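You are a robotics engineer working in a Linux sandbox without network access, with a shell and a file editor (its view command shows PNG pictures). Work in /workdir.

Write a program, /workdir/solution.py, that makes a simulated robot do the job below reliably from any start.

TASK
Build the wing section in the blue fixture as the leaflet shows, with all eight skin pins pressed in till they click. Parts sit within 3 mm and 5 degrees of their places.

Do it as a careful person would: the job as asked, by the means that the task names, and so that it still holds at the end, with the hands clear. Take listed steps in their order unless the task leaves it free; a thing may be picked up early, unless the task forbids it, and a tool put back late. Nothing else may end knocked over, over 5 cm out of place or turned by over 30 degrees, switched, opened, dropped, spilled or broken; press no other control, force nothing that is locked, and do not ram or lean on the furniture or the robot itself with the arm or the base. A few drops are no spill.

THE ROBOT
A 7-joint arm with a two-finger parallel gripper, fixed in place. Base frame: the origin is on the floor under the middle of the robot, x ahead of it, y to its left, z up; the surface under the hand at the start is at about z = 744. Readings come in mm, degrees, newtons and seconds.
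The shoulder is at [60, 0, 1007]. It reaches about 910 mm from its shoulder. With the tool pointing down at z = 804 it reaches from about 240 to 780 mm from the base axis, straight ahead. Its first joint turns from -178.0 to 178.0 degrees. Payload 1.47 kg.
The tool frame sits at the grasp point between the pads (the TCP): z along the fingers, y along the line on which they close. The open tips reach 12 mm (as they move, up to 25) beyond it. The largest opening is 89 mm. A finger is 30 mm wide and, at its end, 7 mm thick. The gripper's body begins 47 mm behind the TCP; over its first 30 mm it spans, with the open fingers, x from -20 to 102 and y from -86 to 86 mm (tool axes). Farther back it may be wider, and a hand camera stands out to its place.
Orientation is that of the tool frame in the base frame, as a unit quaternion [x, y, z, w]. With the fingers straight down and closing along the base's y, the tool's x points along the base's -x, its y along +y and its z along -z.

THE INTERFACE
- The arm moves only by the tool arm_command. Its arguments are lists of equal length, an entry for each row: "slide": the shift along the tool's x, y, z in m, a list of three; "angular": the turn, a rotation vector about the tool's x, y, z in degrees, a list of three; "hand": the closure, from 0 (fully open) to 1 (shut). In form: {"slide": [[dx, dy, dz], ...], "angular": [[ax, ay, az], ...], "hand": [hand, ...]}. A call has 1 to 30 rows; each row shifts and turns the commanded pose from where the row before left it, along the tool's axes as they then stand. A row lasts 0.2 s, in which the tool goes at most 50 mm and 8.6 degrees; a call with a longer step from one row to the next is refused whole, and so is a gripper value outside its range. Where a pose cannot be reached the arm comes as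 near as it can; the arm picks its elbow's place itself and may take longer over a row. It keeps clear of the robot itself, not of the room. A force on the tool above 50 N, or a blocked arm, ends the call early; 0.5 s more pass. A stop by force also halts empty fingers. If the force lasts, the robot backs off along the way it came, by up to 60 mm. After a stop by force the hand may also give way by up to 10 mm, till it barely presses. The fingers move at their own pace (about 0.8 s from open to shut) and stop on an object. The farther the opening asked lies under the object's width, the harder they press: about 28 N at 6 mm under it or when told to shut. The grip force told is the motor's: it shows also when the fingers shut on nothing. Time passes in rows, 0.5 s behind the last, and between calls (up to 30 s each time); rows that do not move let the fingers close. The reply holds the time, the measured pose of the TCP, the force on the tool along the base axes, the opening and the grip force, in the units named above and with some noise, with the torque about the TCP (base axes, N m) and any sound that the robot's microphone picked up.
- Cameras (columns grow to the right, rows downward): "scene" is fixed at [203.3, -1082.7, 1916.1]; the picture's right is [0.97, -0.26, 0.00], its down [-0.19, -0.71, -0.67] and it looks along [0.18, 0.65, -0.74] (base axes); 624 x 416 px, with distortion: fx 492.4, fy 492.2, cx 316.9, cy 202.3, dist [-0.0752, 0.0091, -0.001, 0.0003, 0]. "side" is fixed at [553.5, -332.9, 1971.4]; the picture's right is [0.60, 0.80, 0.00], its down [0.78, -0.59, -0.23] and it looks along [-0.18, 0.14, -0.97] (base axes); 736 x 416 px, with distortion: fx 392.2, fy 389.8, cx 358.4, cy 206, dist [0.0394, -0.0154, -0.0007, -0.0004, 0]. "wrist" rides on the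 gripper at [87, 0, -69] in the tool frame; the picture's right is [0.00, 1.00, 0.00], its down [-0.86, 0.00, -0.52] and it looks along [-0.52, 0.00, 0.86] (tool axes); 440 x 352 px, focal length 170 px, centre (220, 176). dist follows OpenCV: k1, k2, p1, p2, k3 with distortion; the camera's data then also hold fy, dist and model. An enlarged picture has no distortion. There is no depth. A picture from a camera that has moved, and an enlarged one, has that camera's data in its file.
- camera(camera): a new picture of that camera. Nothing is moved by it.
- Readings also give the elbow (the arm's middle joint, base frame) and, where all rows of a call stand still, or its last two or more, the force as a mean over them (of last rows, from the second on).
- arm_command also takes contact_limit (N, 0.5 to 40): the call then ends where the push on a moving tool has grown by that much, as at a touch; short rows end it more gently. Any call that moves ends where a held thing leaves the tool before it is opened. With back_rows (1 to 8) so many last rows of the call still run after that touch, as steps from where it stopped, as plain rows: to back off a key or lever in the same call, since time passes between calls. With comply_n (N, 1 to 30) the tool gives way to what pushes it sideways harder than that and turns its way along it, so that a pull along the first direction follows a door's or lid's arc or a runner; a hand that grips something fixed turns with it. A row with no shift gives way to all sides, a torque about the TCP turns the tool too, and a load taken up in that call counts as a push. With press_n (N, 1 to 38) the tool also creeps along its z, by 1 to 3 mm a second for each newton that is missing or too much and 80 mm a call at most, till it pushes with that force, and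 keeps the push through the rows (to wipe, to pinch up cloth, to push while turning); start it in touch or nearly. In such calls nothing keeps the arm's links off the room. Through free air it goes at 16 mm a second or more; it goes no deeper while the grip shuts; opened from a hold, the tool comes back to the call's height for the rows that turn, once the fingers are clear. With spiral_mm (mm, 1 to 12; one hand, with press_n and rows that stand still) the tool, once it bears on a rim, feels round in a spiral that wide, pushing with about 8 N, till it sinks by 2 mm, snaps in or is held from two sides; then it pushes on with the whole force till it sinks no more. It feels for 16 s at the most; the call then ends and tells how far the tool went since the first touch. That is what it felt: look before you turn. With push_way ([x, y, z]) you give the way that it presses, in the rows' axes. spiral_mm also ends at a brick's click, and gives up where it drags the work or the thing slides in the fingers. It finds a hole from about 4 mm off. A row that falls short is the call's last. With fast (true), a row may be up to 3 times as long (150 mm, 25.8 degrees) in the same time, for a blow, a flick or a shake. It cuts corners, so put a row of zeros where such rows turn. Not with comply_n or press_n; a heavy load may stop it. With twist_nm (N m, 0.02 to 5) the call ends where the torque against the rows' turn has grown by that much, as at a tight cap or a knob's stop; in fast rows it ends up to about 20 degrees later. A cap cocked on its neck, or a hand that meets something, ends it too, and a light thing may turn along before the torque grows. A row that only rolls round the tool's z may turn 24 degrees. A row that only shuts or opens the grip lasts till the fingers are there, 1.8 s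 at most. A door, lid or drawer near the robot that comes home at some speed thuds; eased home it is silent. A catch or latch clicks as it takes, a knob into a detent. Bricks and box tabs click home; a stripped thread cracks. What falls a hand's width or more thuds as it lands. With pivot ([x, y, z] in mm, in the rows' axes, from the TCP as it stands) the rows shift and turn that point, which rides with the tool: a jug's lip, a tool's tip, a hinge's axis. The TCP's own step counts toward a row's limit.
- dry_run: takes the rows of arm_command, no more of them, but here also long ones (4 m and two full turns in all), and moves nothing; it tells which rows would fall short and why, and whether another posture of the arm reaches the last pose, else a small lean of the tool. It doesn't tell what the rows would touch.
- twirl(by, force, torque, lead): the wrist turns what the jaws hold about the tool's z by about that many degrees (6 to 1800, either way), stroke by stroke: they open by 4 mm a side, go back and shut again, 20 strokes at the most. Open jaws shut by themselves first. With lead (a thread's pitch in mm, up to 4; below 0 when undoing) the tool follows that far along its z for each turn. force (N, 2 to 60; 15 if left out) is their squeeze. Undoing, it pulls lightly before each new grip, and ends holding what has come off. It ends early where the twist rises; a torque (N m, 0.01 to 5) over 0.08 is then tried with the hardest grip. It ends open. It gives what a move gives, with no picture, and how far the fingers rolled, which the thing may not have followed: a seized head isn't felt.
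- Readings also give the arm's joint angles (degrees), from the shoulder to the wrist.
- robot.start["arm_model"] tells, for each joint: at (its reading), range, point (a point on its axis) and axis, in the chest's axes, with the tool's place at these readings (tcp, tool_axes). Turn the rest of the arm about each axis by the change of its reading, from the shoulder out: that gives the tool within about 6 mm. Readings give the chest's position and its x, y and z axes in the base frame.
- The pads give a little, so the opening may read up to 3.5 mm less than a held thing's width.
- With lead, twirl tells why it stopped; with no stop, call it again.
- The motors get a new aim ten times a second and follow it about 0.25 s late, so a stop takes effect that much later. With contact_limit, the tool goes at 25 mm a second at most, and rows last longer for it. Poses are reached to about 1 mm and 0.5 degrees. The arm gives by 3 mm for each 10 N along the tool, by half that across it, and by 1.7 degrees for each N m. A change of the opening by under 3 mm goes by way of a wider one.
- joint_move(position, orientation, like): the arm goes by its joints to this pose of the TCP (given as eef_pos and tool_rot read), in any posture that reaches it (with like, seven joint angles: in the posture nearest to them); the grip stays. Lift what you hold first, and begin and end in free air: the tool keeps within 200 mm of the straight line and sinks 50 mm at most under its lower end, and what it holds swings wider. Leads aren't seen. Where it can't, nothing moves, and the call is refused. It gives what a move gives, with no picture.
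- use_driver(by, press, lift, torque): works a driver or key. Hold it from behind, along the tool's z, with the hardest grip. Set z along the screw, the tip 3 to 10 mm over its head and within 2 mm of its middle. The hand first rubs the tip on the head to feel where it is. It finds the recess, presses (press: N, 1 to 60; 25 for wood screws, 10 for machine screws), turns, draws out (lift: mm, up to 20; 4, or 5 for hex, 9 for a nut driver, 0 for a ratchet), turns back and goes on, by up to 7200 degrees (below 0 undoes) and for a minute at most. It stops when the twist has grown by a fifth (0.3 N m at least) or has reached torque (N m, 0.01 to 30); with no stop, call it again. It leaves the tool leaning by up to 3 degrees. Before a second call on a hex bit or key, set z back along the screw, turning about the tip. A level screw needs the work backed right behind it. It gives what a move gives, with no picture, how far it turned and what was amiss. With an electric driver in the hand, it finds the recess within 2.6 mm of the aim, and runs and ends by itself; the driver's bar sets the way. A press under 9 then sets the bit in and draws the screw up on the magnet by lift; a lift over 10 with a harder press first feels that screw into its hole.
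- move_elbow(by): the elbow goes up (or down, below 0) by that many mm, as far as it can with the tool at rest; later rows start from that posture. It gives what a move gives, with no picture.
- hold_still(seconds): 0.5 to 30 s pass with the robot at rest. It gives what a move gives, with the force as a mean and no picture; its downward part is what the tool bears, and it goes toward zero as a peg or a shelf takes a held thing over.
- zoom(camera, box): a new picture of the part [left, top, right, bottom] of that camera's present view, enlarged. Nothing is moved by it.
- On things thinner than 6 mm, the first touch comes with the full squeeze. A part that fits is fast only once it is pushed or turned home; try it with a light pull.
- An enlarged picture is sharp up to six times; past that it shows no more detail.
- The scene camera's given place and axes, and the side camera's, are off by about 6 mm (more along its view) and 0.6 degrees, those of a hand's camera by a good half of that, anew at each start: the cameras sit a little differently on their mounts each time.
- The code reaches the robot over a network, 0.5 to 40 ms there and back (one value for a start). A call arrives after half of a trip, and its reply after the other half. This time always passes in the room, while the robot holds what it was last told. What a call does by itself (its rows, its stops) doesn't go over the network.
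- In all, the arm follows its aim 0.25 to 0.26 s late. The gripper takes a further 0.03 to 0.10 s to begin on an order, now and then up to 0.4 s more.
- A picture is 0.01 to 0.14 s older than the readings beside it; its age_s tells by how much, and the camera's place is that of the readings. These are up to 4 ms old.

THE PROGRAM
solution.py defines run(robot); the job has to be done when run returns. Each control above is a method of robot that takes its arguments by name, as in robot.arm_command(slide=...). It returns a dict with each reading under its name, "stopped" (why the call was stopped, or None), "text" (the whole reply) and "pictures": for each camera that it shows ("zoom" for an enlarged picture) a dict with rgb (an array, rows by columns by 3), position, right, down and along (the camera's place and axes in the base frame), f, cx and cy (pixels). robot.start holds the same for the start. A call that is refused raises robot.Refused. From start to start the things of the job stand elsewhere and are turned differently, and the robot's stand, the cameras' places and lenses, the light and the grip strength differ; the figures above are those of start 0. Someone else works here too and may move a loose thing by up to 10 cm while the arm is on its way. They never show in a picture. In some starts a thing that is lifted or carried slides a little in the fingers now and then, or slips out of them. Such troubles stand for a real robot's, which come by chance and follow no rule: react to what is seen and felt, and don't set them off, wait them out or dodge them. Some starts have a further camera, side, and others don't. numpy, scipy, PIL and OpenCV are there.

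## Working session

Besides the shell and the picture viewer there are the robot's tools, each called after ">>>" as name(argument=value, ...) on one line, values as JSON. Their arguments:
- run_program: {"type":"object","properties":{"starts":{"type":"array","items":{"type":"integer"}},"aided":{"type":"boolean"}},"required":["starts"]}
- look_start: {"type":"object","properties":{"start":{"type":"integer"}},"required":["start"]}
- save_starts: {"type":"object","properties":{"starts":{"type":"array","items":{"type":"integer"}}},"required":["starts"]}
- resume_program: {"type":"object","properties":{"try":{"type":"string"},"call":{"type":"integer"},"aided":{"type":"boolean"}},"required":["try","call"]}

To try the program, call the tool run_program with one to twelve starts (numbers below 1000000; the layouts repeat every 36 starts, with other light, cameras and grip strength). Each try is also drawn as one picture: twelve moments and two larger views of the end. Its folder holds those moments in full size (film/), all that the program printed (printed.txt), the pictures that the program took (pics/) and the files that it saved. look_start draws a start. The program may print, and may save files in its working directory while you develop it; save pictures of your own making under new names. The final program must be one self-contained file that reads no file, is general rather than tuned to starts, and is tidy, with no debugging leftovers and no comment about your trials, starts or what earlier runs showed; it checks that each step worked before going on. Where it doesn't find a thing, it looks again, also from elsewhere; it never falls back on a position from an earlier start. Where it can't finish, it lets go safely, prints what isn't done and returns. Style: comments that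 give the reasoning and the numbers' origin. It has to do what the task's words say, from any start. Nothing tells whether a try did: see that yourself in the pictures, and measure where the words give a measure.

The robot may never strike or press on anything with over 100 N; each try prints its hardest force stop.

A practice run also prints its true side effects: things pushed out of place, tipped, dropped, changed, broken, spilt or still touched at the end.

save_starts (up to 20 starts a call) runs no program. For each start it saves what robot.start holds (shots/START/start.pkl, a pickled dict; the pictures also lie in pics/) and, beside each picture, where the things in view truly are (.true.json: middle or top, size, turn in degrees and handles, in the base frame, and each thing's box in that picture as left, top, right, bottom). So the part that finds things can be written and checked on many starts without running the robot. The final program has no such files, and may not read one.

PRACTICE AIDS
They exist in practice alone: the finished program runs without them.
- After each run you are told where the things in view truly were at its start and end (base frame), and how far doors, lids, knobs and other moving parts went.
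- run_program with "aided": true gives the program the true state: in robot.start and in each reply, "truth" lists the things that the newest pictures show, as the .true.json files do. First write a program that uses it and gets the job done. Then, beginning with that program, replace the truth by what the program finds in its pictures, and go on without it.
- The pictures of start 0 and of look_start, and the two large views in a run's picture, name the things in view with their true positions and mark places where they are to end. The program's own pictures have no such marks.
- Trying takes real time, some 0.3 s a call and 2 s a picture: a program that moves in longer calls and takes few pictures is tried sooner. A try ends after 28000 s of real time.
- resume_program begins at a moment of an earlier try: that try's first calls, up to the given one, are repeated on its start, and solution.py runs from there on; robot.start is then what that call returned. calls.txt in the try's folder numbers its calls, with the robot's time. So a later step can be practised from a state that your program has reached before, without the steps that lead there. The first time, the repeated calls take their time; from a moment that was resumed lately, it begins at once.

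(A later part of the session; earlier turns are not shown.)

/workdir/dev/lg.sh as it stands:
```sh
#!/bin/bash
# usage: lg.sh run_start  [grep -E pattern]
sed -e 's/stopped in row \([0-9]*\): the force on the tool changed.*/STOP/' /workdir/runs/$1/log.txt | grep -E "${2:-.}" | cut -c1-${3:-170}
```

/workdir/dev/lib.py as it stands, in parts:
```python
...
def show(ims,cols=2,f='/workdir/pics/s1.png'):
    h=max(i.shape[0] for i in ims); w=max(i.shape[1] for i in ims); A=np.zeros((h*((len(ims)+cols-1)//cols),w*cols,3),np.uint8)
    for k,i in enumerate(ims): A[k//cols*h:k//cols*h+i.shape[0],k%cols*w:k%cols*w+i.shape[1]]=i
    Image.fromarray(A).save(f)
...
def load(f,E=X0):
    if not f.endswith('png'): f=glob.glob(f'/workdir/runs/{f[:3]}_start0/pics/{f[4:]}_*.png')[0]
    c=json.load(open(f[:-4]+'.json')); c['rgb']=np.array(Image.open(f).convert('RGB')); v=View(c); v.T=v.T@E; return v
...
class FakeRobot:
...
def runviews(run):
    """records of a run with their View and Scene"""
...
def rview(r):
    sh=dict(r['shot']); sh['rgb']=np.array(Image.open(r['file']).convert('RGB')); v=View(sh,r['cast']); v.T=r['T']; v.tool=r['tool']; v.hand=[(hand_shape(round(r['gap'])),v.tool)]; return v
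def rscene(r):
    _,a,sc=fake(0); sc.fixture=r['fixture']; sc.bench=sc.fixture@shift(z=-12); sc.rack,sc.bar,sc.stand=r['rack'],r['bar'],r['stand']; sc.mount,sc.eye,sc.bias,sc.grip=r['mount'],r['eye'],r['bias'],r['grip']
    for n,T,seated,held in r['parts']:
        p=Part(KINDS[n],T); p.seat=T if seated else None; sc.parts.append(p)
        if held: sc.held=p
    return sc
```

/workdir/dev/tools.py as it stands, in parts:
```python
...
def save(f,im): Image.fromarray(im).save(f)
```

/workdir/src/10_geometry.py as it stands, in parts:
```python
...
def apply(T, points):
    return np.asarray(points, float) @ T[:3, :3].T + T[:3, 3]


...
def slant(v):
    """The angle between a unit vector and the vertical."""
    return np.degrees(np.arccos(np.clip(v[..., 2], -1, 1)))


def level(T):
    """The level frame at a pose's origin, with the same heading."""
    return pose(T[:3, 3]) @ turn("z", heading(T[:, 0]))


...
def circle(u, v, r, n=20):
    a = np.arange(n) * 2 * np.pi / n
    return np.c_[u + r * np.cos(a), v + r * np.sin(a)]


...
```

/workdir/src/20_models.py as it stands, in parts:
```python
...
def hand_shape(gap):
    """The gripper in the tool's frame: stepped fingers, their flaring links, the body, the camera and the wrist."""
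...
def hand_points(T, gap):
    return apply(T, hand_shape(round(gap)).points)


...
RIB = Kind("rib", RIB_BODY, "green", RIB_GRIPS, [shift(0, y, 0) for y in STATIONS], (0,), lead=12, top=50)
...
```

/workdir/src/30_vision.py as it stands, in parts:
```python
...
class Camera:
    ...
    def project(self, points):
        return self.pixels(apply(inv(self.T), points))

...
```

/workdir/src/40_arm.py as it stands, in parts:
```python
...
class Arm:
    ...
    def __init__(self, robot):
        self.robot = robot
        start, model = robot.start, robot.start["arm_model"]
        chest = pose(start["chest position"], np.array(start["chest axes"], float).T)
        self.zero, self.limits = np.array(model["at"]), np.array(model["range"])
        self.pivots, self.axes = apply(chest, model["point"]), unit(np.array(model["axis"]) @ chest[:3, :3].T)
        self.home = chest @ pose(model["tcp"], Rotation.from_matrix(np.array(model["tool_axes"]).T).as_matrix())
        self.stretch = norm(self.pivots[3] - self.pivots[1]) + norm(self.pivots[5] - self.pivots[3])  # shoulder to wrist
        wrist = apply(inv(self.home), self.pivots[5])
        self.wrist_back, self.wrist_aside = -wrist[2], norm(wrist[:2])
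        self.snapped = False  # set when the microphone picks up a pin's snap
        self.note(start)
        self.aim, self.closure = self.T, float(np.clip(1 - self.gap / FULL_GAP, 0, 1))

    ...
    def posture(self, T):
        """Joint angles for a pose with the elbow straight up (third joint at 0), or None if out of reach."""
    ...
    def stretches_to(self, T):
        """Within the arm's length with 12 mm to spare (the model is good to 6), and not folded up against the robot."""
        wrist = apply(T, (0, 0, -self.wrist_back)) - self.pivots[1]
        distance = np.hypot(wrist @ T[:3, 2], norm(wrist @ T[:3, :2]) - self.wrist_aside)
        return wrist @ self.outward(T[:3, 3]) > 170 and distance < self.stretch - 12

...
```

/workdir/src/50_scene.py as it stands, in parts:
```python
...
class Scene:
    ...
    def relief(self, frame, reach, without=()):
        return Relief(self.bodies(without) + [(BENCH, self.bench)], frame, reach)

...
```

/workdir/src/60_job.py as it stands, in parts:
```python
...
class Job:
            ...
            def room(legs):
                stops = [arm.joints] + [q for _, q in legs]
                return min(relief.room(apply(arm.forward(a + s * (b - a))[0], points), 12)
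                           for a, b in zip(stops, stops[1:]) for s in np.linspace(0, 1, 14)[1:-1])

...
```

>>> run_program(starts=[1,2,4,8,5,17], aided=true)

```text
start 1: the program ran to its end; ended at 570 s after 403 calls; force stops 0; side effects: none; picture: runs/011_start1/film.png
truly, at the start (base frame, mm): wing rib middle [116.0, 594.0, 773.0], turned -45.0 degrees; wing rib middle [140.0, 570.0, 773.0], turned -45.0 degrees; wing rib middle [165.0, 546.0, 773.0], turned -45.0 degrees; wing rib middle [189.0, 522.0, 773.0], turned -45.0 degrees; wing rib middle [213.0, 498.0, 773.0], turned -45.0 degrees; wing spar middle [512.0, 272.0, 758.0], turned 52.0 degrees; stringer middle [117.0, 669.0, 746.0], turned 52.0 degrees; wing spar middle [338.0, 175.0, 758.0], turned -40.0 degrees; stringer middle [39.0, 710.0, 746.0], turned 47.0 degrees; skin panel middle [607.0, 149.0, 754.0], turned 44.0 degrees; skin pin middle [584.0, -55.0, 771.0], turned 45.0 degrees; skin pin middle [610.0, -30.0, 771.0], turned 45.0 degrees; skin pin middle [635.0, -4.0, 771.0], turned 45.0 degrees; skin pin middle [660.0, 21.0, 771.0], turned 45.0 degrees; skin pin middle [686.0, 47.0, 771.0], turned 45.0 degrees; skin pin middle [711.0, 72.0, 771.0], turned 45.0 degrees
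truly, at the end (base frame, mm): wing rib middle [291.0, 434.0, 777.0], turned -45.0 degrees; wing rib middle [325.0, 400.0, 777.0], turned -45.0 degrees; wing rib middle [359.0, 366.0, 777.0], turned -45.0 degrees; wing rib middle [393.0, 332.0, 777.0], turned -45.0 degrees; wing rib middle [427.0, 298.0, 777.0], turned -45.0 degrees; wing spar middle [308.0, 315.0, 784.0], turned 135.0 degrees; stringer middle [365.0, 371.0, 796.0], turned 135.0 degrees; wing spar middle [393.0, 399.0, 784.0], turned -45.0 degrees; stringer middle [336.0, 343.0, 796.0], turned -45.0 degrees; skin panel middle [350.0, 357.0, 817.0], turned 135.0 degrees; skin pin middle [444.0, 349.0, 817.0], turned 90.0 degrees; skin pin middle [325.0, 298.0, 817.0], turned 45.0 degrees; skin pin middle [410.0, 382.0, 817.0], turned 45.0 degrees; skin pin middle [291.0, 332.0, 817.0], turned 47.0 degrees; skin pin middle [376.0, 416.0, 817.0], turned 45.0 degrees; skin pin middle [257.0, 366.0, 817.0], turned 45.0 degrees

start 2: the program ran to its end; ended at 554 s after 386 calls; force stops 0; side effects: none; picture: runs/011_start2/film.png
truly, at the start (base frame, mm): wing rib middle [452.0, 388.0, 773.0], turned -90.0 degrees; wing rib middle [452.0, 354.0, 773.0], turned -90.0 degrees; wing rib middle [452.0, 320.0, 773.0], turned -90.0 degrees; wing rib middle [452.0, 286.0, 773.0], turned -90.0 degrees; wing rib middle [452.0, 252.0, 773.0], turned -90.0 degrees; wing spar middle [396.0, -119.0, 758.0], turned -4.0 degrees; stringer middle [469.0, 547.0, 746.0], turned 162.0 degrees; wing spar middle [434.0, -170.0, 758.0], turned 2.0 degrees; stringer middle [535.0, 447.0, 746.0], turned -8.0 degrees; skin panel middle [440.0, -278.0, 754.0], turned -1.0 degrees; skin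 pin middle [324.0, -402.0, 771.0], turned 0.0 degrees; skin pin middle [360.0, -402.0, 771.0], turned 0.0 degrees; skin pin middle [396.0, -402.0, 771.0], turned 0.0 degrees; skin pin middle [432.0, -402.0, 771.0], turned 0.0 degrees; skin pin middle [468.0, -402.0, 771.0], turned 0.0 degrees; skin pin middle [504.0, -402.0, 771.0], turned 0.0 degrees
truly, at the end (base frame, mm): wing rib middle [462.0, 151.0, 777.0], turned -90.0 degrees; wing rib middle [462.0, 103.0, 777.0], turned -90.0 degrees; wing rib middle [462.0, 55.0, 777.0], turned -90.0 degrees; wing rib middle [462.0, 7.0, 777.0], turned -90.0 degrees; wing rib middle [462.0, -41.0, 777.0], turned -90.0 degrees; wing spar middle [390.0, 55.0, 784.0], turned -90.0 degrees; stringer middle [430.0, 55.0, 796.0], turned -90.0 degrees; wing spar middle [510.0, 55.0, 784.0], turned 90.0 degrees; stringer middle [470.0, 54.0, 796.0], turned 90.0 degrees; skin panel middle [450.0, 55.0, 817.0], turned 90.0 degrees; skin pin middle [390.0, -17.0, 817.0], turned 45.0 degrees; skin pin middle [510.0, -17.0, 817.0], turned -1.0 degrees; skin pin middle [390.0, 31.0, 817.0], turned 0.0 degrees; skin pin middle [510.0, 31.0, 817.0], turned 0.0 degrees; skin pin middle [390.0, 79.0, 817.0], turned 0.0 degrees; skin pin middle [510.0, 79.0, 817.0], turned 0.0 degrees

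start 4: the program ran to its end; ended at 583 s after 418 calls; force stops 0; side effects: none; picture: runs/011_start4/film.png
truly, at the start (base frame, mm): wing rib middle [116.0, 665.0, 773.0], turned -45.0 degrees; wing rib middle [140.0, 641.0, 773.0], turned -45.0 degrees; wing rib middle [165.0, 617.0, 773.0], turned -45.0 degrees; wing rib middle [189.0, 593.0, 773.0], turned -45.0 degrees; wing rib middle [213.0, 569.0, 773.0], turned -45.0 degrees; wing spar middle [494.0, 324.0, 758.0], turned 42.0 degrees; stringer middle [-2.0, 748.0, 746.0], turned -129.0 degrees; wing spar middle [484.0, 235.0, 758.0], turned 38.0 degrees; stringer middle [37.0, 685.0, 746.0], turned 32.0 degrees; skin panel middle [578.0, 159.0, 754.0], turned 47.0 degrees; skin pin middle [584.0, 15.0, 771.0], turned 45.0 degrees; skin pin middle [610.0, 41.0, 771.0], turned 45.0 degrees; skin pin middle [635.0, 66.0, 771.0], turned 45.0 degrees; skin pin middle [660.0, 92.0, 771.0], turned 45.0 degrees; skin pin middle [686.0, 117.0, 771.0], turned 45.0 degrees; skin pin middle [711.0, 143.0, 771.0], turned 45.0 degrees
truly, at the end (base frame, mm): wing rib middle [291.0, 504.0, 777.0], turned -45.0 degrees; wing rib middle [325.0, 470.0, 777.0], turned -45.0 degrees; wing rib middle [359.0, 436.0, 777.0], turned -45.0 degrees; wing rib middle [393.0, 402.0, 777.0], turned -45.0 degrees; wing rib middle [427.0, 368.0, 777.0], turned -45.0 degrees; wing spar middle [307.0, 385.0, 784.0], turned 135.0 degrees; stringer middle [335.0, 414.0, 796.0], turned 135.0 degrees; wing spar middle [392.0, 470.0, 784.0], turned 135.0 degrees; stringer middle [364.0, 442.0, 796.0], turned 135.0 degrees; skin panel middle [350.0, 427.0, 817.0], turned 135.0 degrees; skin pin middle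 [324.0, 368.0, 817.0], turned 90.0 degrees; skin pin middle [409.0, 453.0, 817.0], turned 45.0 degrees; skin pin middle [290.0, 402.0, 817.0], turned 46.0 degrees; skin pin middle [375.0, 487.0, 818.0], turned 45.0 degrees; skin pin middle [256.0, 436.0, 817.0], turned 44.0 degrees; skin pin middle [341.0, 521.0, 818.0], turned 45.0 degrees

start 8: the program ran to its end; ended at 590 s after 412 calls; force stops 0; side effects: none; picture: runs/011_start8/film.png
truly, at the start (base frame, mm): wing rib middle [402.0, 288.0, 773.0], turned -90.0 degrees; wing rib middle [402.0, 254.0, 773.0], turned -90.0 degrees; wing rib middle [402.0, 220.0, 773.0], turned -90.0 degrees; wing rib middle [402.0, 186.0, 773.0], turned -90.0 degrees; wing rib middle [402.0, 152.0, 773.0], turned -90.0 degrees; wing spar middle [444.0, -225.0, 758.0], turned -4.0 degrees; stringer middle [577.0, 332.0, 746.0], turned -3.0 degrees; wing spar middle [719.0, -468.0, 758.0], turned -88.0 degrees; stringer middle [391.0, 445.0, 746.0], turned 13.0 degrees; skin panel middle [389.0, -353.0, 754.0], turned -5.0 degrees; skin pin middle [274.0, -502.0, 771.0], turned 0.0 degrees; skin pin middle [310.0, -502.0, 771.0], turned 0.0 degrees; skin pin middle [346.0, -502.0, 771.0], turned 0.0 degrees; skin pin middle [382.0, -502.0, 771.0], turned 0.0 degrees; skin pin middle [418.0, -502.0, 771.0], turned 0.0 degrees; skin pin middle [454.0, -502.0, 771.0], turned 0.0 degrees
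truly, at the end (base frame, mm): wing rib middle [412.0, 51.0, 777.0], turned -90.0 degrees; wing rib middle [412.0, 3.0, 777.0], turned -90.0 degrees; wing rib middle [412.0, -45.0, 777.0], turned -90.0 degrees; wing rib middle [412.0, -93.0, 777.0], turned -90.0 degrees; wing rib middle [413.0, -141.0, 777.0], turned -90.0 degrees; wing spar middle [460.0, -45.0, 784.0], turned -90.0 degrees; stringer middle [420.0, -45.0, 796.0], turned -90.0 degrees; wing spar middle [340.0, -45.0, 784.0], turned 90.0 degrees; stringer middle [380.0, -44.0, 796.0], turned -90.0 degrees; skin panel middle [400.0, -45.0, 817.0], turned -90.0 degrees; skin pin middle [341.0, -117.0, 817.0], turned 0.0 degrees; skin pin middle [460.0, -117.0, 817.0], turned 0.0 degrees; skin pin middle [340.0, -69.0, 818.0], turned 0.0 degrees; skin pin middle [460.0, -69.0, 817.0], turned 1.0 degrees; skin pin middle [340.0, -21.0, 816.0], turned 0.0 degrees; skin pin middle [460.0, -21.0, 817.0], turned 1.0 degrees
Trying again: the stringer does not lie between the fingers as planned

start 5: the program ran to its end; ended at 276 s after 206 calls; force stops 0; side effects: none; picture: runs/011_start5/film.png
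truly, at the start (base frame, mm): wing rib middle [552.0, 388.0, 773.0], turned -90.0 degrees; wing rib middle [552.0, 354.0, 773.0], turned -90.0 degrees; wing rib middle [552.0, 320.0, 773.0], turned -90.0 degrees; wing rib middle [552.0, 286.0, 773.0], turned -90.0 degrees; wing rib middle [552.0, 252.0, 773.0], turned -90.0 degrees; wing spar middle [570.0, -141.0, 758.0], turned 0.0 degrees; stringer middle [548.0, 421.0, 746.0], turned 2.0 degrees; wing spar middle [494.0, -191.0, 758.0], turned -174.0 degrees; stringer middle [688.0, 507.0, 746.0], turned 176.0 degrees; skin panel middle [523.0, -304.0, 754.0], turned -1.0 degrees; skin pin middle [424.0, -402.0, 771.0], turned 0.0 degrees; skin pin middle [460.0, -402.0, 771.0], turned 0.0 degrees; skin pin middle [496.0, -402.0, 771.0], turned 0.0 degrees; skin pin middle [532.0, -402.0, 771.0], turned 0.0 degrees; skin pin middle [568.0, -402.0, 771.0], turned 0.0 degrees; skin pin middle [604.0, -402.0, 771.0], turned 0.0 degrees
truly, at the end (base frame, mm): wing rib middle [563.0, 151.0, 777.0], turned -90.0 degrees; wing rib middle [563.0, 103.0, 777.0], turned -90.0 degrees; wing rib middle [563.0, 55.0, 777.0], turned -90.0 degrees; wing rib middle [563.0, 7.0, 777.0], turned -90.0 degrees; wing rib middle [563.0, -41.0, 777.0], turned -90.0 degrees; wing spar middle [491.0, 54.0, 784.0], turned 90.0 degrees; stringer middle [548.0, 421.0, 746.0], turned 2.0 degrees; wing spar middle [611.0, 55.0, 784.0], turned -90.0 degrees; stringer middle [571.0, 56.0, 796.0], turned 90.0 degrees; skin panel middle [523.0, -304.0, 754.0], turned -1.0 degrees; skin pin middle [424.0, -402.0, 771.0], turned 0.0 degrees; skin pin middle [460.0, -402.0, 771.0], turned 0.0 degrees; skin pin middle [496.0, -402.0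, 771.0], turned 0.0 degrees; skin pin middle [532.0, -402.0, 771.0], turned 0.0 degrees; skin pin middle [568.0, -402.0, 771.0], turned 0.0 degrees; skin pin middle [604.0, -402.0, 771.0], turned 0.0 degrees
Not finished: there is no way to take the next stringer

start 17: the program ran to its end; ended at 198 s after 133 calls; force stops 0; side effects: none; picture: runs/011_start17/film.png
truly, at the start (base frame, mm): wing rib middle [223.0, 559.0, 773.0], turned -45.0 degrees; wing rib middle [247.0, 535.0, 773.0], turned -45.0 degrees; wing rib middle [271.0, 511.0, 773.0], turned -45.0 degrees; wing rib middle [295.0, 487.0, 773.0], turned -45.0 degrees; wing rib middle [319.0, 463.0, 773.0], turned -45.0 degrees; wing spar middle [604.0, 193.0, 758.0], turned 43.0 degrees; stringer middle [114.0, 706.0, 746.0], turned 34.0 degrees; wing spar middle [622.0, 156.0, 758.0], turned 45.0 degrees; stringer middle [202.0, 620.0, 746.0], turned 33.0 degrees; skin panel middle [711.0, 101.0, 754.0], turned -139.0 degrees; skin pin middle [690.0, -91.0, 771.0], turned 45.0 degrees; skin pin middle [716.0, -65.0, 771.0], turned 45.0 degrees; skin pin middle [741.0, -40.0, 771.0], turned 45.0 degrees; skin pin middle [767.0, -14.0, 771.0], turned 45.0 degrees; skin pin middle [792.0, 11.0, 771.0], turned 45.0 degrees; skin pin middle [817.0, 37.0, 771.0], turned 45.0 degrees
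truly, at the end (base frame, mm): wing rib middle [432.0, 364.0, 777.0], turned -45.0 degrees; wing rib middle [271.0, 524.0, 765.0], turned -75.0 degrees; wing rib middle [465.0, 331.0, 777.0], turned -45.0 degrees; wing rib middle [499.0, 296.0, 777.0], turned -45.0 degrees; wing rib middle [533.0, 263.0, 777.0], turned -45.0 degrees; wing spar middle [604.0, 193.0, 758.0], turned 43.0 degrees; stringer middle [114.0, 706.0, 746.0], turned 34.0 degrees; wing spar middle [622.0, 156.0, 758.0], turned 45.0 degrees; stringer middle [202.0, 620.0, 746.0], turned 33.0 degrees; skin panel middle [711.0, 101.0, 754.0], turned -139.0 degrees; skin pin middle [690.0, -91.0, 771.0], turned 45.0 degrees; skin pin middle [716.0, -65.0, 771.0], turned 45.0 degrees; skin pin middle [741.0, -40.0, 771.0], turned 45.0 degrees; skin pin middle [767.0, -14.0, 771.0], turned 45.0 degrees; skin pin middle [792.0, 11.0, 771.0], turned 45.0 degrees; skin pin middle [817.0, 37.0, 771.0], turned 45.0 degrees
Trying again: the rib slipped out of the fingers
Not finished: there is no way to take the next rib
```

```bash
cd /workdir; for s in 1 2 4 8; do echo == $s; dev/lg.sh 011_start$s "SETBACK|scanned|press|hunt|blob|route"; dev/lg.sh 011_start$s " in " | grep -v " in 0, 0 " ; dev/lg.sh 011_start$s "snap" | wc -l; done
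```

```text
== 1
409.8 press 3.04 -0.63 -0.12 -0.05 0.72 0.19 -0.1 -0.2 2.2 True
537.8 press 1.41 1.51 1.64 0. 0.16 -0.03 0.4 -0.7 1.8 True
8
== 2
8
== 4
458.9 press 3.07 0.21 0.05 0.16 0.81 -0.03 0.5 -0.3 0.4 True
502.5 press 1.14 0.83 1.34 -0.24 0.24 0.17 -1.3 -0.1 0.7 True
539.0 press 2.51 1.49 -0.22 -0.49 0.32 -0.17 0.1 -1. 1.2 True
577.2 press 1.48 0.59 0.03 -0.08 0.24 0.16 0.1 -1. 1.3 True
8
== 8
220.4 route 2 40.49
249.1 route 2 26.93
272.4  scanned -49.85 -0.18 -0.78 -0.01 7.49 -0.06 0.51 0.83
275.1 SETBACK the stringer does not lie between the fingers as planned
289.3  blob 3001 -65. 478. -6  -0.22 0.97 0.08 0.92
289.3  blob 3001 -64. 478. -6  0.22 -0.97 -0. 0.91
289.3  blob 3001 -64. 478. -6  -0. 0. -1  0.91
305.4  blob 2542 -64. 479. -6  -0.22 0.97 0.11 0.82
305.4  blob 2542 -64. 478. -6  0.22 -0.97 -0.02 0.92
305.4  blob 2542 -64. 479. -6  0.22 -0.97 -0.11 0.81
305.4 hunt stringer -64.07 478.34 -6. 0. -0. 1  0.92
8
```

```bash
cd /workdir; dev/lg.sh 011_start17 | tail -32; dev/lg.sh 011_start5 "calib|search|stringer"
```

```text
117.6  truth-est 2.32 0.15 -1.19 -45.00 0
117.6 in 0, 0 0.24 -0.09 0.83 -0.04 -1.78 0.08 short 0 0.3 -0.5 5.9 False
124.4 seated rib 0.33 0.29 0.11 0.05 0.08 -0.11 0.89
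124.4  truth-est 1.59 -0.03 0.11 -45.00 0
124.4 plan rib -10.1 299.26 -3.95 grip 25. 0. 49  1. 0. 0  roll 0 open 20.00 cost 0.14
129.7 hover rib 0.48 0.24 0.04 0.24 0. -0.09 0.95
129.7  truth-est 1.68 -0.77 0.14 -45.00 0
134.8 grasped 6.00 0.1 -0.1 -0.3 -0.95 0. 1.14 -0. -0.08 0. 
134.8 hold 0.2 -0.29 -0.3 0.04 -0.17 -0.16 0.87
134.8  truth-est 1.38 -0.02 -0.27 -45.00 1
137.4 SETBACK the rib slipped out of the fingers
153.4  blob 11529 1. 300. 13  0.67 -0.74 0. 0.86
153.4  blob 11529 1. 300. 13  0.67 -0.74 0.01 0.71
153.4  blob 11529 1. 300. 13  0.67 -0.74 0. 0.86
169.7  blob 10167 1. 300. 13  0.67 -0.74 -0. 0.85
169.7  blob 10167 1. 300. 13  0.67 -0.74 -0. 0.86
169.7  blob 10167 1. 300. 13  0.67 -0.74 -0. 0.86
169.7 hunt rib 1.45 299.66 13.05 0.67 -0.74 -0. 0.86
169.7  truth-est 1.03 0.24 0.25 -75.00 90
169.7 plan rib -10.12 333.26 -3.94 grip 25. 0. 49  1. 0. 0  roll 0 open 20.00 cost 0.15
175.9 hover rib 0.52 0.11 0.04 0.04 0. -0.12 0.94
175.9  truth-est 1.67 -0.78 0.13 -45.00 0
180.9 grasped 5.90 -0.3 -0.7 0.9 -0.75 0. -0.05 -0. 0.09 -0. 
180.9 hold 0.56 -0.26 -0.16 0.04 -0.35 -0.13 0.85
180.9  truth-est 1.07 -0.32 -0.43 -45.00 0
185.2 hold -0.08 -0.01 -0.05 -0. 0.04 0.02 0.90
185.2  truth-est 0.32 0.04 -0.55 -45.00 0
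189.2 hold -0.08 -0.03 -0.05 -0. -0.26 -0. 0.91
189.2  truth-est 0.95 -0.87 -0.51 -45.00 0
189.2 in 0, 0 0.96 -0.33 0.75 -0.1 0.33 0.13 short 0 -1.8 -2. 6.3 False
195.6 seated rib -0.02 -0.41 -0.1 0.11 0.22 0.02 0.90
195.6  truth-est 1.88 -0.67 0.36 -45.00 0
14.5 calib 551.34 44.47 745.09 0.01 0.87 9.34 -2.89 -2.57 0.09 0.23 0.03 86.79 -0.13 -68.93 -0.42 -0.87 -1.36 
14.5 search white 0.86, 214, -42, -12 , 0.29, 365, -63, -12 , 0.17, 244, -49, -12 , 0.0, 331, -64, -12  
32.2 calib 550.53 55.31 751.87 -0.01 0.87 -1.64 -1.08 -9.66 0.05 0.23 0.02 86.07 0.04 -68.4 0.15 -0.68 -0.64 
32.2 search green 0.79, -11, 265, -13 , 0.64, -11, 231, -13 , 0.62, 10, 265, -12 , 0.55, -11, 197, -13  
32.2 search white 0.86, -0, -457, -13 , 0.39, -52, -408, -12 , 0.35, 8, -305, -12 , 0.19, 10, -199, -12  
32.2 search white 0.98, -28, -359, -12 , 0.36, -82, -284, -12 , 0.22, 112, -384, -12  
32.2 search gold 0.95, -3, 366, -6 , 0.89, 138, 453, -7 , 0.42, 134, 372, -6 , 0.42, 8, 462, -6  
32.2 search grey 0.79, 19, -196, -13 , 0.68, -50, -246, -12 , 0.56, 157, -197, -12 , 0.39, -117, -195, -12  
231.9 plan stringer 138.31 452.66 -6.52 grip 78.5 0. 25.9 0.87 0. -0.5 roll 0 open 26.00 cost 8.22
236.9 hover stringer 0.66 1.77 -0.02 0. 0.03 -0.13 0.94
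273.6 seated stringer -1.48 0.49 -0.14 -0.47 0.06 0.04 0.89
```

```bash
cd /workdir; cat > dev/t5.py <<'E'
exec(open('dev/lib.py').read())
R=runviews('011_start17'); ims=[]
for r in R:
    if 153<r['t']<171:
        v=rview(r); ims.append(v.rgb.astype(np.uint8))
show(ims[-4:],4)
sc=rscene(R[-1]); job=Job(FakeRobot(17)); sc.arm=job.arm; job.scene=sc
part=[p for p in sc.parts if p.kind is RIB and p.seat is None and abs(p.T[2,2])<.5][0]
print(inv(sc.fixture)@part.T)
rel=sc.relief(level(part.T),300)
for g in RIB.grips[-4:]:
    T=part.T@g.start; print(slant(-T[:,2]), job.arm.stretches_to(T), job.arm.posture(T), [rel.room(hand_points(T,g.span+s),m) for s,m in ((14,5),(7,2),(5,1),(4,0))])
E
python3 dev/t5.py; dev/lg.sh 011_start4 | sed -n '/plan pin/,$p' | grep -E "seated|press|snap|hold| in " | head -44
```

```text
[[  1.     0.    -0.05   1.45]
 [ -0.05  -0.    -1.   299.66]
 [ -0.     1.    -0.    13.05]
 [  0.     0.     0.     1.  ]]
125.13746002999132 True [ 38.96  89.02   0.    73.65  98.8  124.31  21.21] [np.float64(-269.0076006837694), np.float64(-267.293226108151), np.float64(-267.293226108151), np.float64(-263.4541282962417)]
135.1374384907528 True [ 41.98  98.42   0.    63.16 107.39 132.34  25.44] [np.float64(-296.22982683792804), np.float64(-294.0922304660658), np.float64(-291.9546340942036), np.float64(-291.9546340942036)]
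55.13756023607597 True [  48.19   32.47    0.    114.91   73.71   58.26 -140.8 ] [np.float64(-4.304261022733385), np.float64(-3.779461899684293), np.float64(-1.0025009550992081), np.float64(-0.4709852246852506)]
45.137581600247486 True [  52.71   28.98    0.    116.06   66.66   49.31 -131.9 ] [np.float64(-4.137280236964102), np.float64(-3.497522267636782), np.float64(-0.07036147477629129), np.float64(0.5864932035859738)]
320.0 hold 0.75 0.07 -1.04 0.01 0.15 0. 0.59
325.5 hold -0.1 0.11 0.24 -0.01 0.22 0. 0.52
331.8 hold 0.43 -0.01 -0.25 0.01 -0.43 0. 0.50
331.8 in 0, 0 1.65 0.57 2.58 -0.21 0.14 -0.08 short 0 -1.4 -4. 7.3 False
333.7  TEXT 'heard: snap' 
339.0 seated pin -0.13 0.14 0.28 -0.41 -0.03 0. 0.81
349.2 hold 1.26 0.24 -0.93 0.03 -0.08 -0. 0.63
354.2 hold 0.09 -0.02 -0.17 0.04 -0.26 -0. 0.51
359.5  TEXT 'heard: snap' 
366.2 seated pin -0.21 0.04 0.62 -0.12 -0.85 0. 0.82
377.9 hold 1.16 0.18 -1.34 0.01 0.06 0. 0.60
383.6 hold -0.21 0.02 0.16 0.03 -0.11 0. 0.53
389.9 hold 0.55 0.05 -0.38 0.01 0.36 0. 0.49
389.9 in 0, 0 1.54 0.1 3.13 0.02 -0.49 0.03 short 0 -2.3 -2.7 7.6 False
391.8  TEXT 'heard: snap' 
397.4 seated pin -0.41 0. 0.62 -0.16 -0.71 0. 0.83
407.2 hold 0.78 0.23 -1.14 0.02 -0.12 -0. 0.64
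412.8 hold -0.01 -0. -0.01 0.01 0.02 -0. 0.52
418.7  TEXT 'heard: snap' 
425.2 seated pin -0.32 0.1 0.14 -0.08 -0.55 0. 0.85
435.6 hold 0.94 0.16 -1.06 0.01 0.07 0. 0.62
440.5 hold -0.38 0.03 0.32 0. 0.13 0. 0.51
445.9 hold 0.52 0.04 -0.33 0.01 0.12 0. 0.46
445.9 in 0, 0 1.42 0.11 2.95 -0.13 -0.12 -0.23 short 0 -2.5 -1.4 6.9 False
452.9 seated pin -0.69 0.45 0.71 -0.26 -0.42 0. 0.80
458.9  TEXT 'heard: snap' 
458.9 press 3.07 0.21 0.05 0.16 0.81 -0.03 0.5 -0.3 0.4 True
462.2 seated pin -0.36 0.29 -0.72 -0.23 0.8 0. 0.82
473.2 hold 0.64 0.05 -0.64 0.02 -0.04 -0. 0.63
478.9 hold 0.88 0.11 0.84 0.02 -0.81 0. 0.51
483.4 hold 0.05 0.01 0.09 0.02 1.07 0. 0.46
483.4 in 0, 0 0.47 -0.69 6.17 -0.6 -0.91 -0.08 short 0 0.7 1.5 -2. True
485.1 hold -0.21 -0.02 0.17 0. 0.11 -0. 0.49
489.6  TEXT 'heard: snap' 
496.3 seated pin -0.26 0.26 1.8 -0.64 -0.4 0. 0.77
502.5 press 1.14 0.83 1.34 -0.24 0.24 0.17 -1.3 -0.1 0.7 True
506.1 seated pin -0.39 0.22 0.54 0.77 0.82 0. 0.80
515.3 hold -0.22 0.14 0.35 0.02 0.29 0. 0.61
520.0 hold -0.01 0.16 0.98 0.03 0.44 0.01 0.60
525.4 hold -0.12 0.02 0.22 0. -0.27 0. 0.57
525.4 in 0, 0 0.48 -0.44 1.82 -0.03 0. -0.17 short 0 -0.9 -1.5 8.3 False
532.9 seated pin -0.08 0.76 0.73 0.52 0.77 -0.01 0.82
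539.0  TEXT 'heard: snap' 
539.0 press 2.51 1.49 -0.22 -0.49 0.32 -0.17 0.1 -1. 1.2 True
```

View /workdir/pics/s1.png

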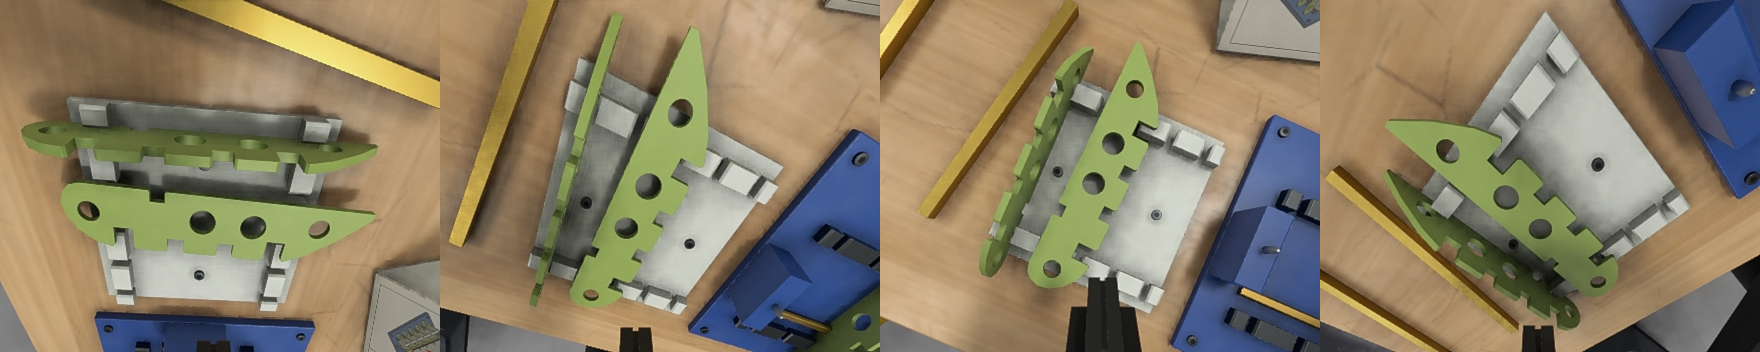

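```bash
cd /workdir; cat > dev/t3.py <<'E'
exec(open('dev/lib.py').read())
R=runviews('010_start0'); r=[r for r in R if abs(r['t']-297.7)<.2][0]; v=rview(r)
im=cv2.resize(v.rgb.astype(np.uint8),None,fx=2,fy=2); im=(255*(im/255.)**0.55).astype(np.uint8)
sh=hand_shape(12); P=sh.points[sh.points[:,0]>15]; 
for p in v.project(apply(v.tool,P)): cv2.circle(im,(int(p[0]*2),int(p[1]*2)),2,(0,255,0),-1)
for z in range(25,-20,-5):
    p=v.project(apply(v.tool,[(15.5,-30,z)]))[0]; cv2.putText(im,'%d-'%(25-z),(int(p[0]*2)-30,int(p[1]*2)+4),0,.45,(255,0,255))
ims=[im[60:600,150:730]]
import glob
f=sorted(glob.glob('runs/00[5-8]_start*/pics/*zoom.json')); 
for g in f:
    c=json.load(open(g))
    if c['position'][2]>1700 and c['f']>1900: print(g,c['f'])
show(ims,1)
E
python3 dev/t3.py
```

```text
runs/006_start0/pics/011_zoom.json 2940.3
runs/006_start0/pics/014_zoom.json 2940.3
runs/006_start0/pics/017_zoom.json 2940.3
runs/006_start0/pics/020_zoom.json 2940.3
runs/006_start0/pics/023_zoom.json 2940.3
runs/006_start0/pics/027_zoom.json 2940.3
runs/006_start0/pics/034_zoom.json 2900.2
runs/006_start0/pics/037_zoom.json 2900.2
runs/006_start0/pics/041_zoom.json 2893.0
runs/006_start0/pics/044_zoom.json 2944.0
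```

View /workdir/pics/s1.png

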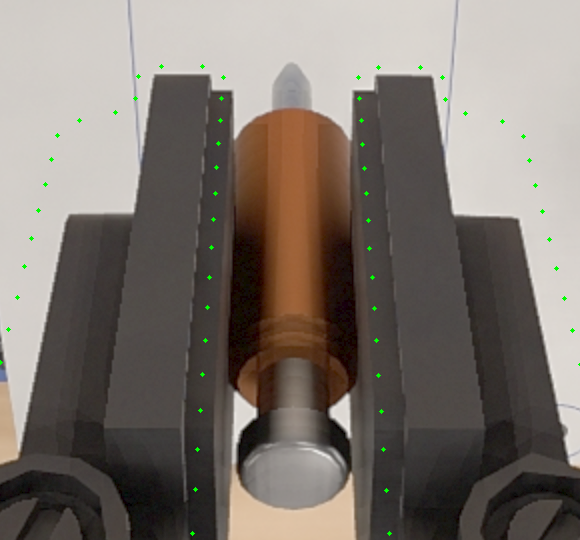

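```bash
cd /workdir; python3 - <<'E'
from PIL import Image
import numpy as np
fs=['011','014','017','020','023','027']
ims=[np.array(Image.open(f'runs/006_start0/pics/{f}_zoom.png').convert('RGB')) for f in fs]
ims=[(255*(i/255.)**0.5).astype(np.uint8)[30:400,110:520] for i in ims]
Image.fromarray(np.vstack([np.hstack(ims[:3]),np.hstack(ims[3:])])).save('pics/s1.png')
E
```

```text
(no output)
```

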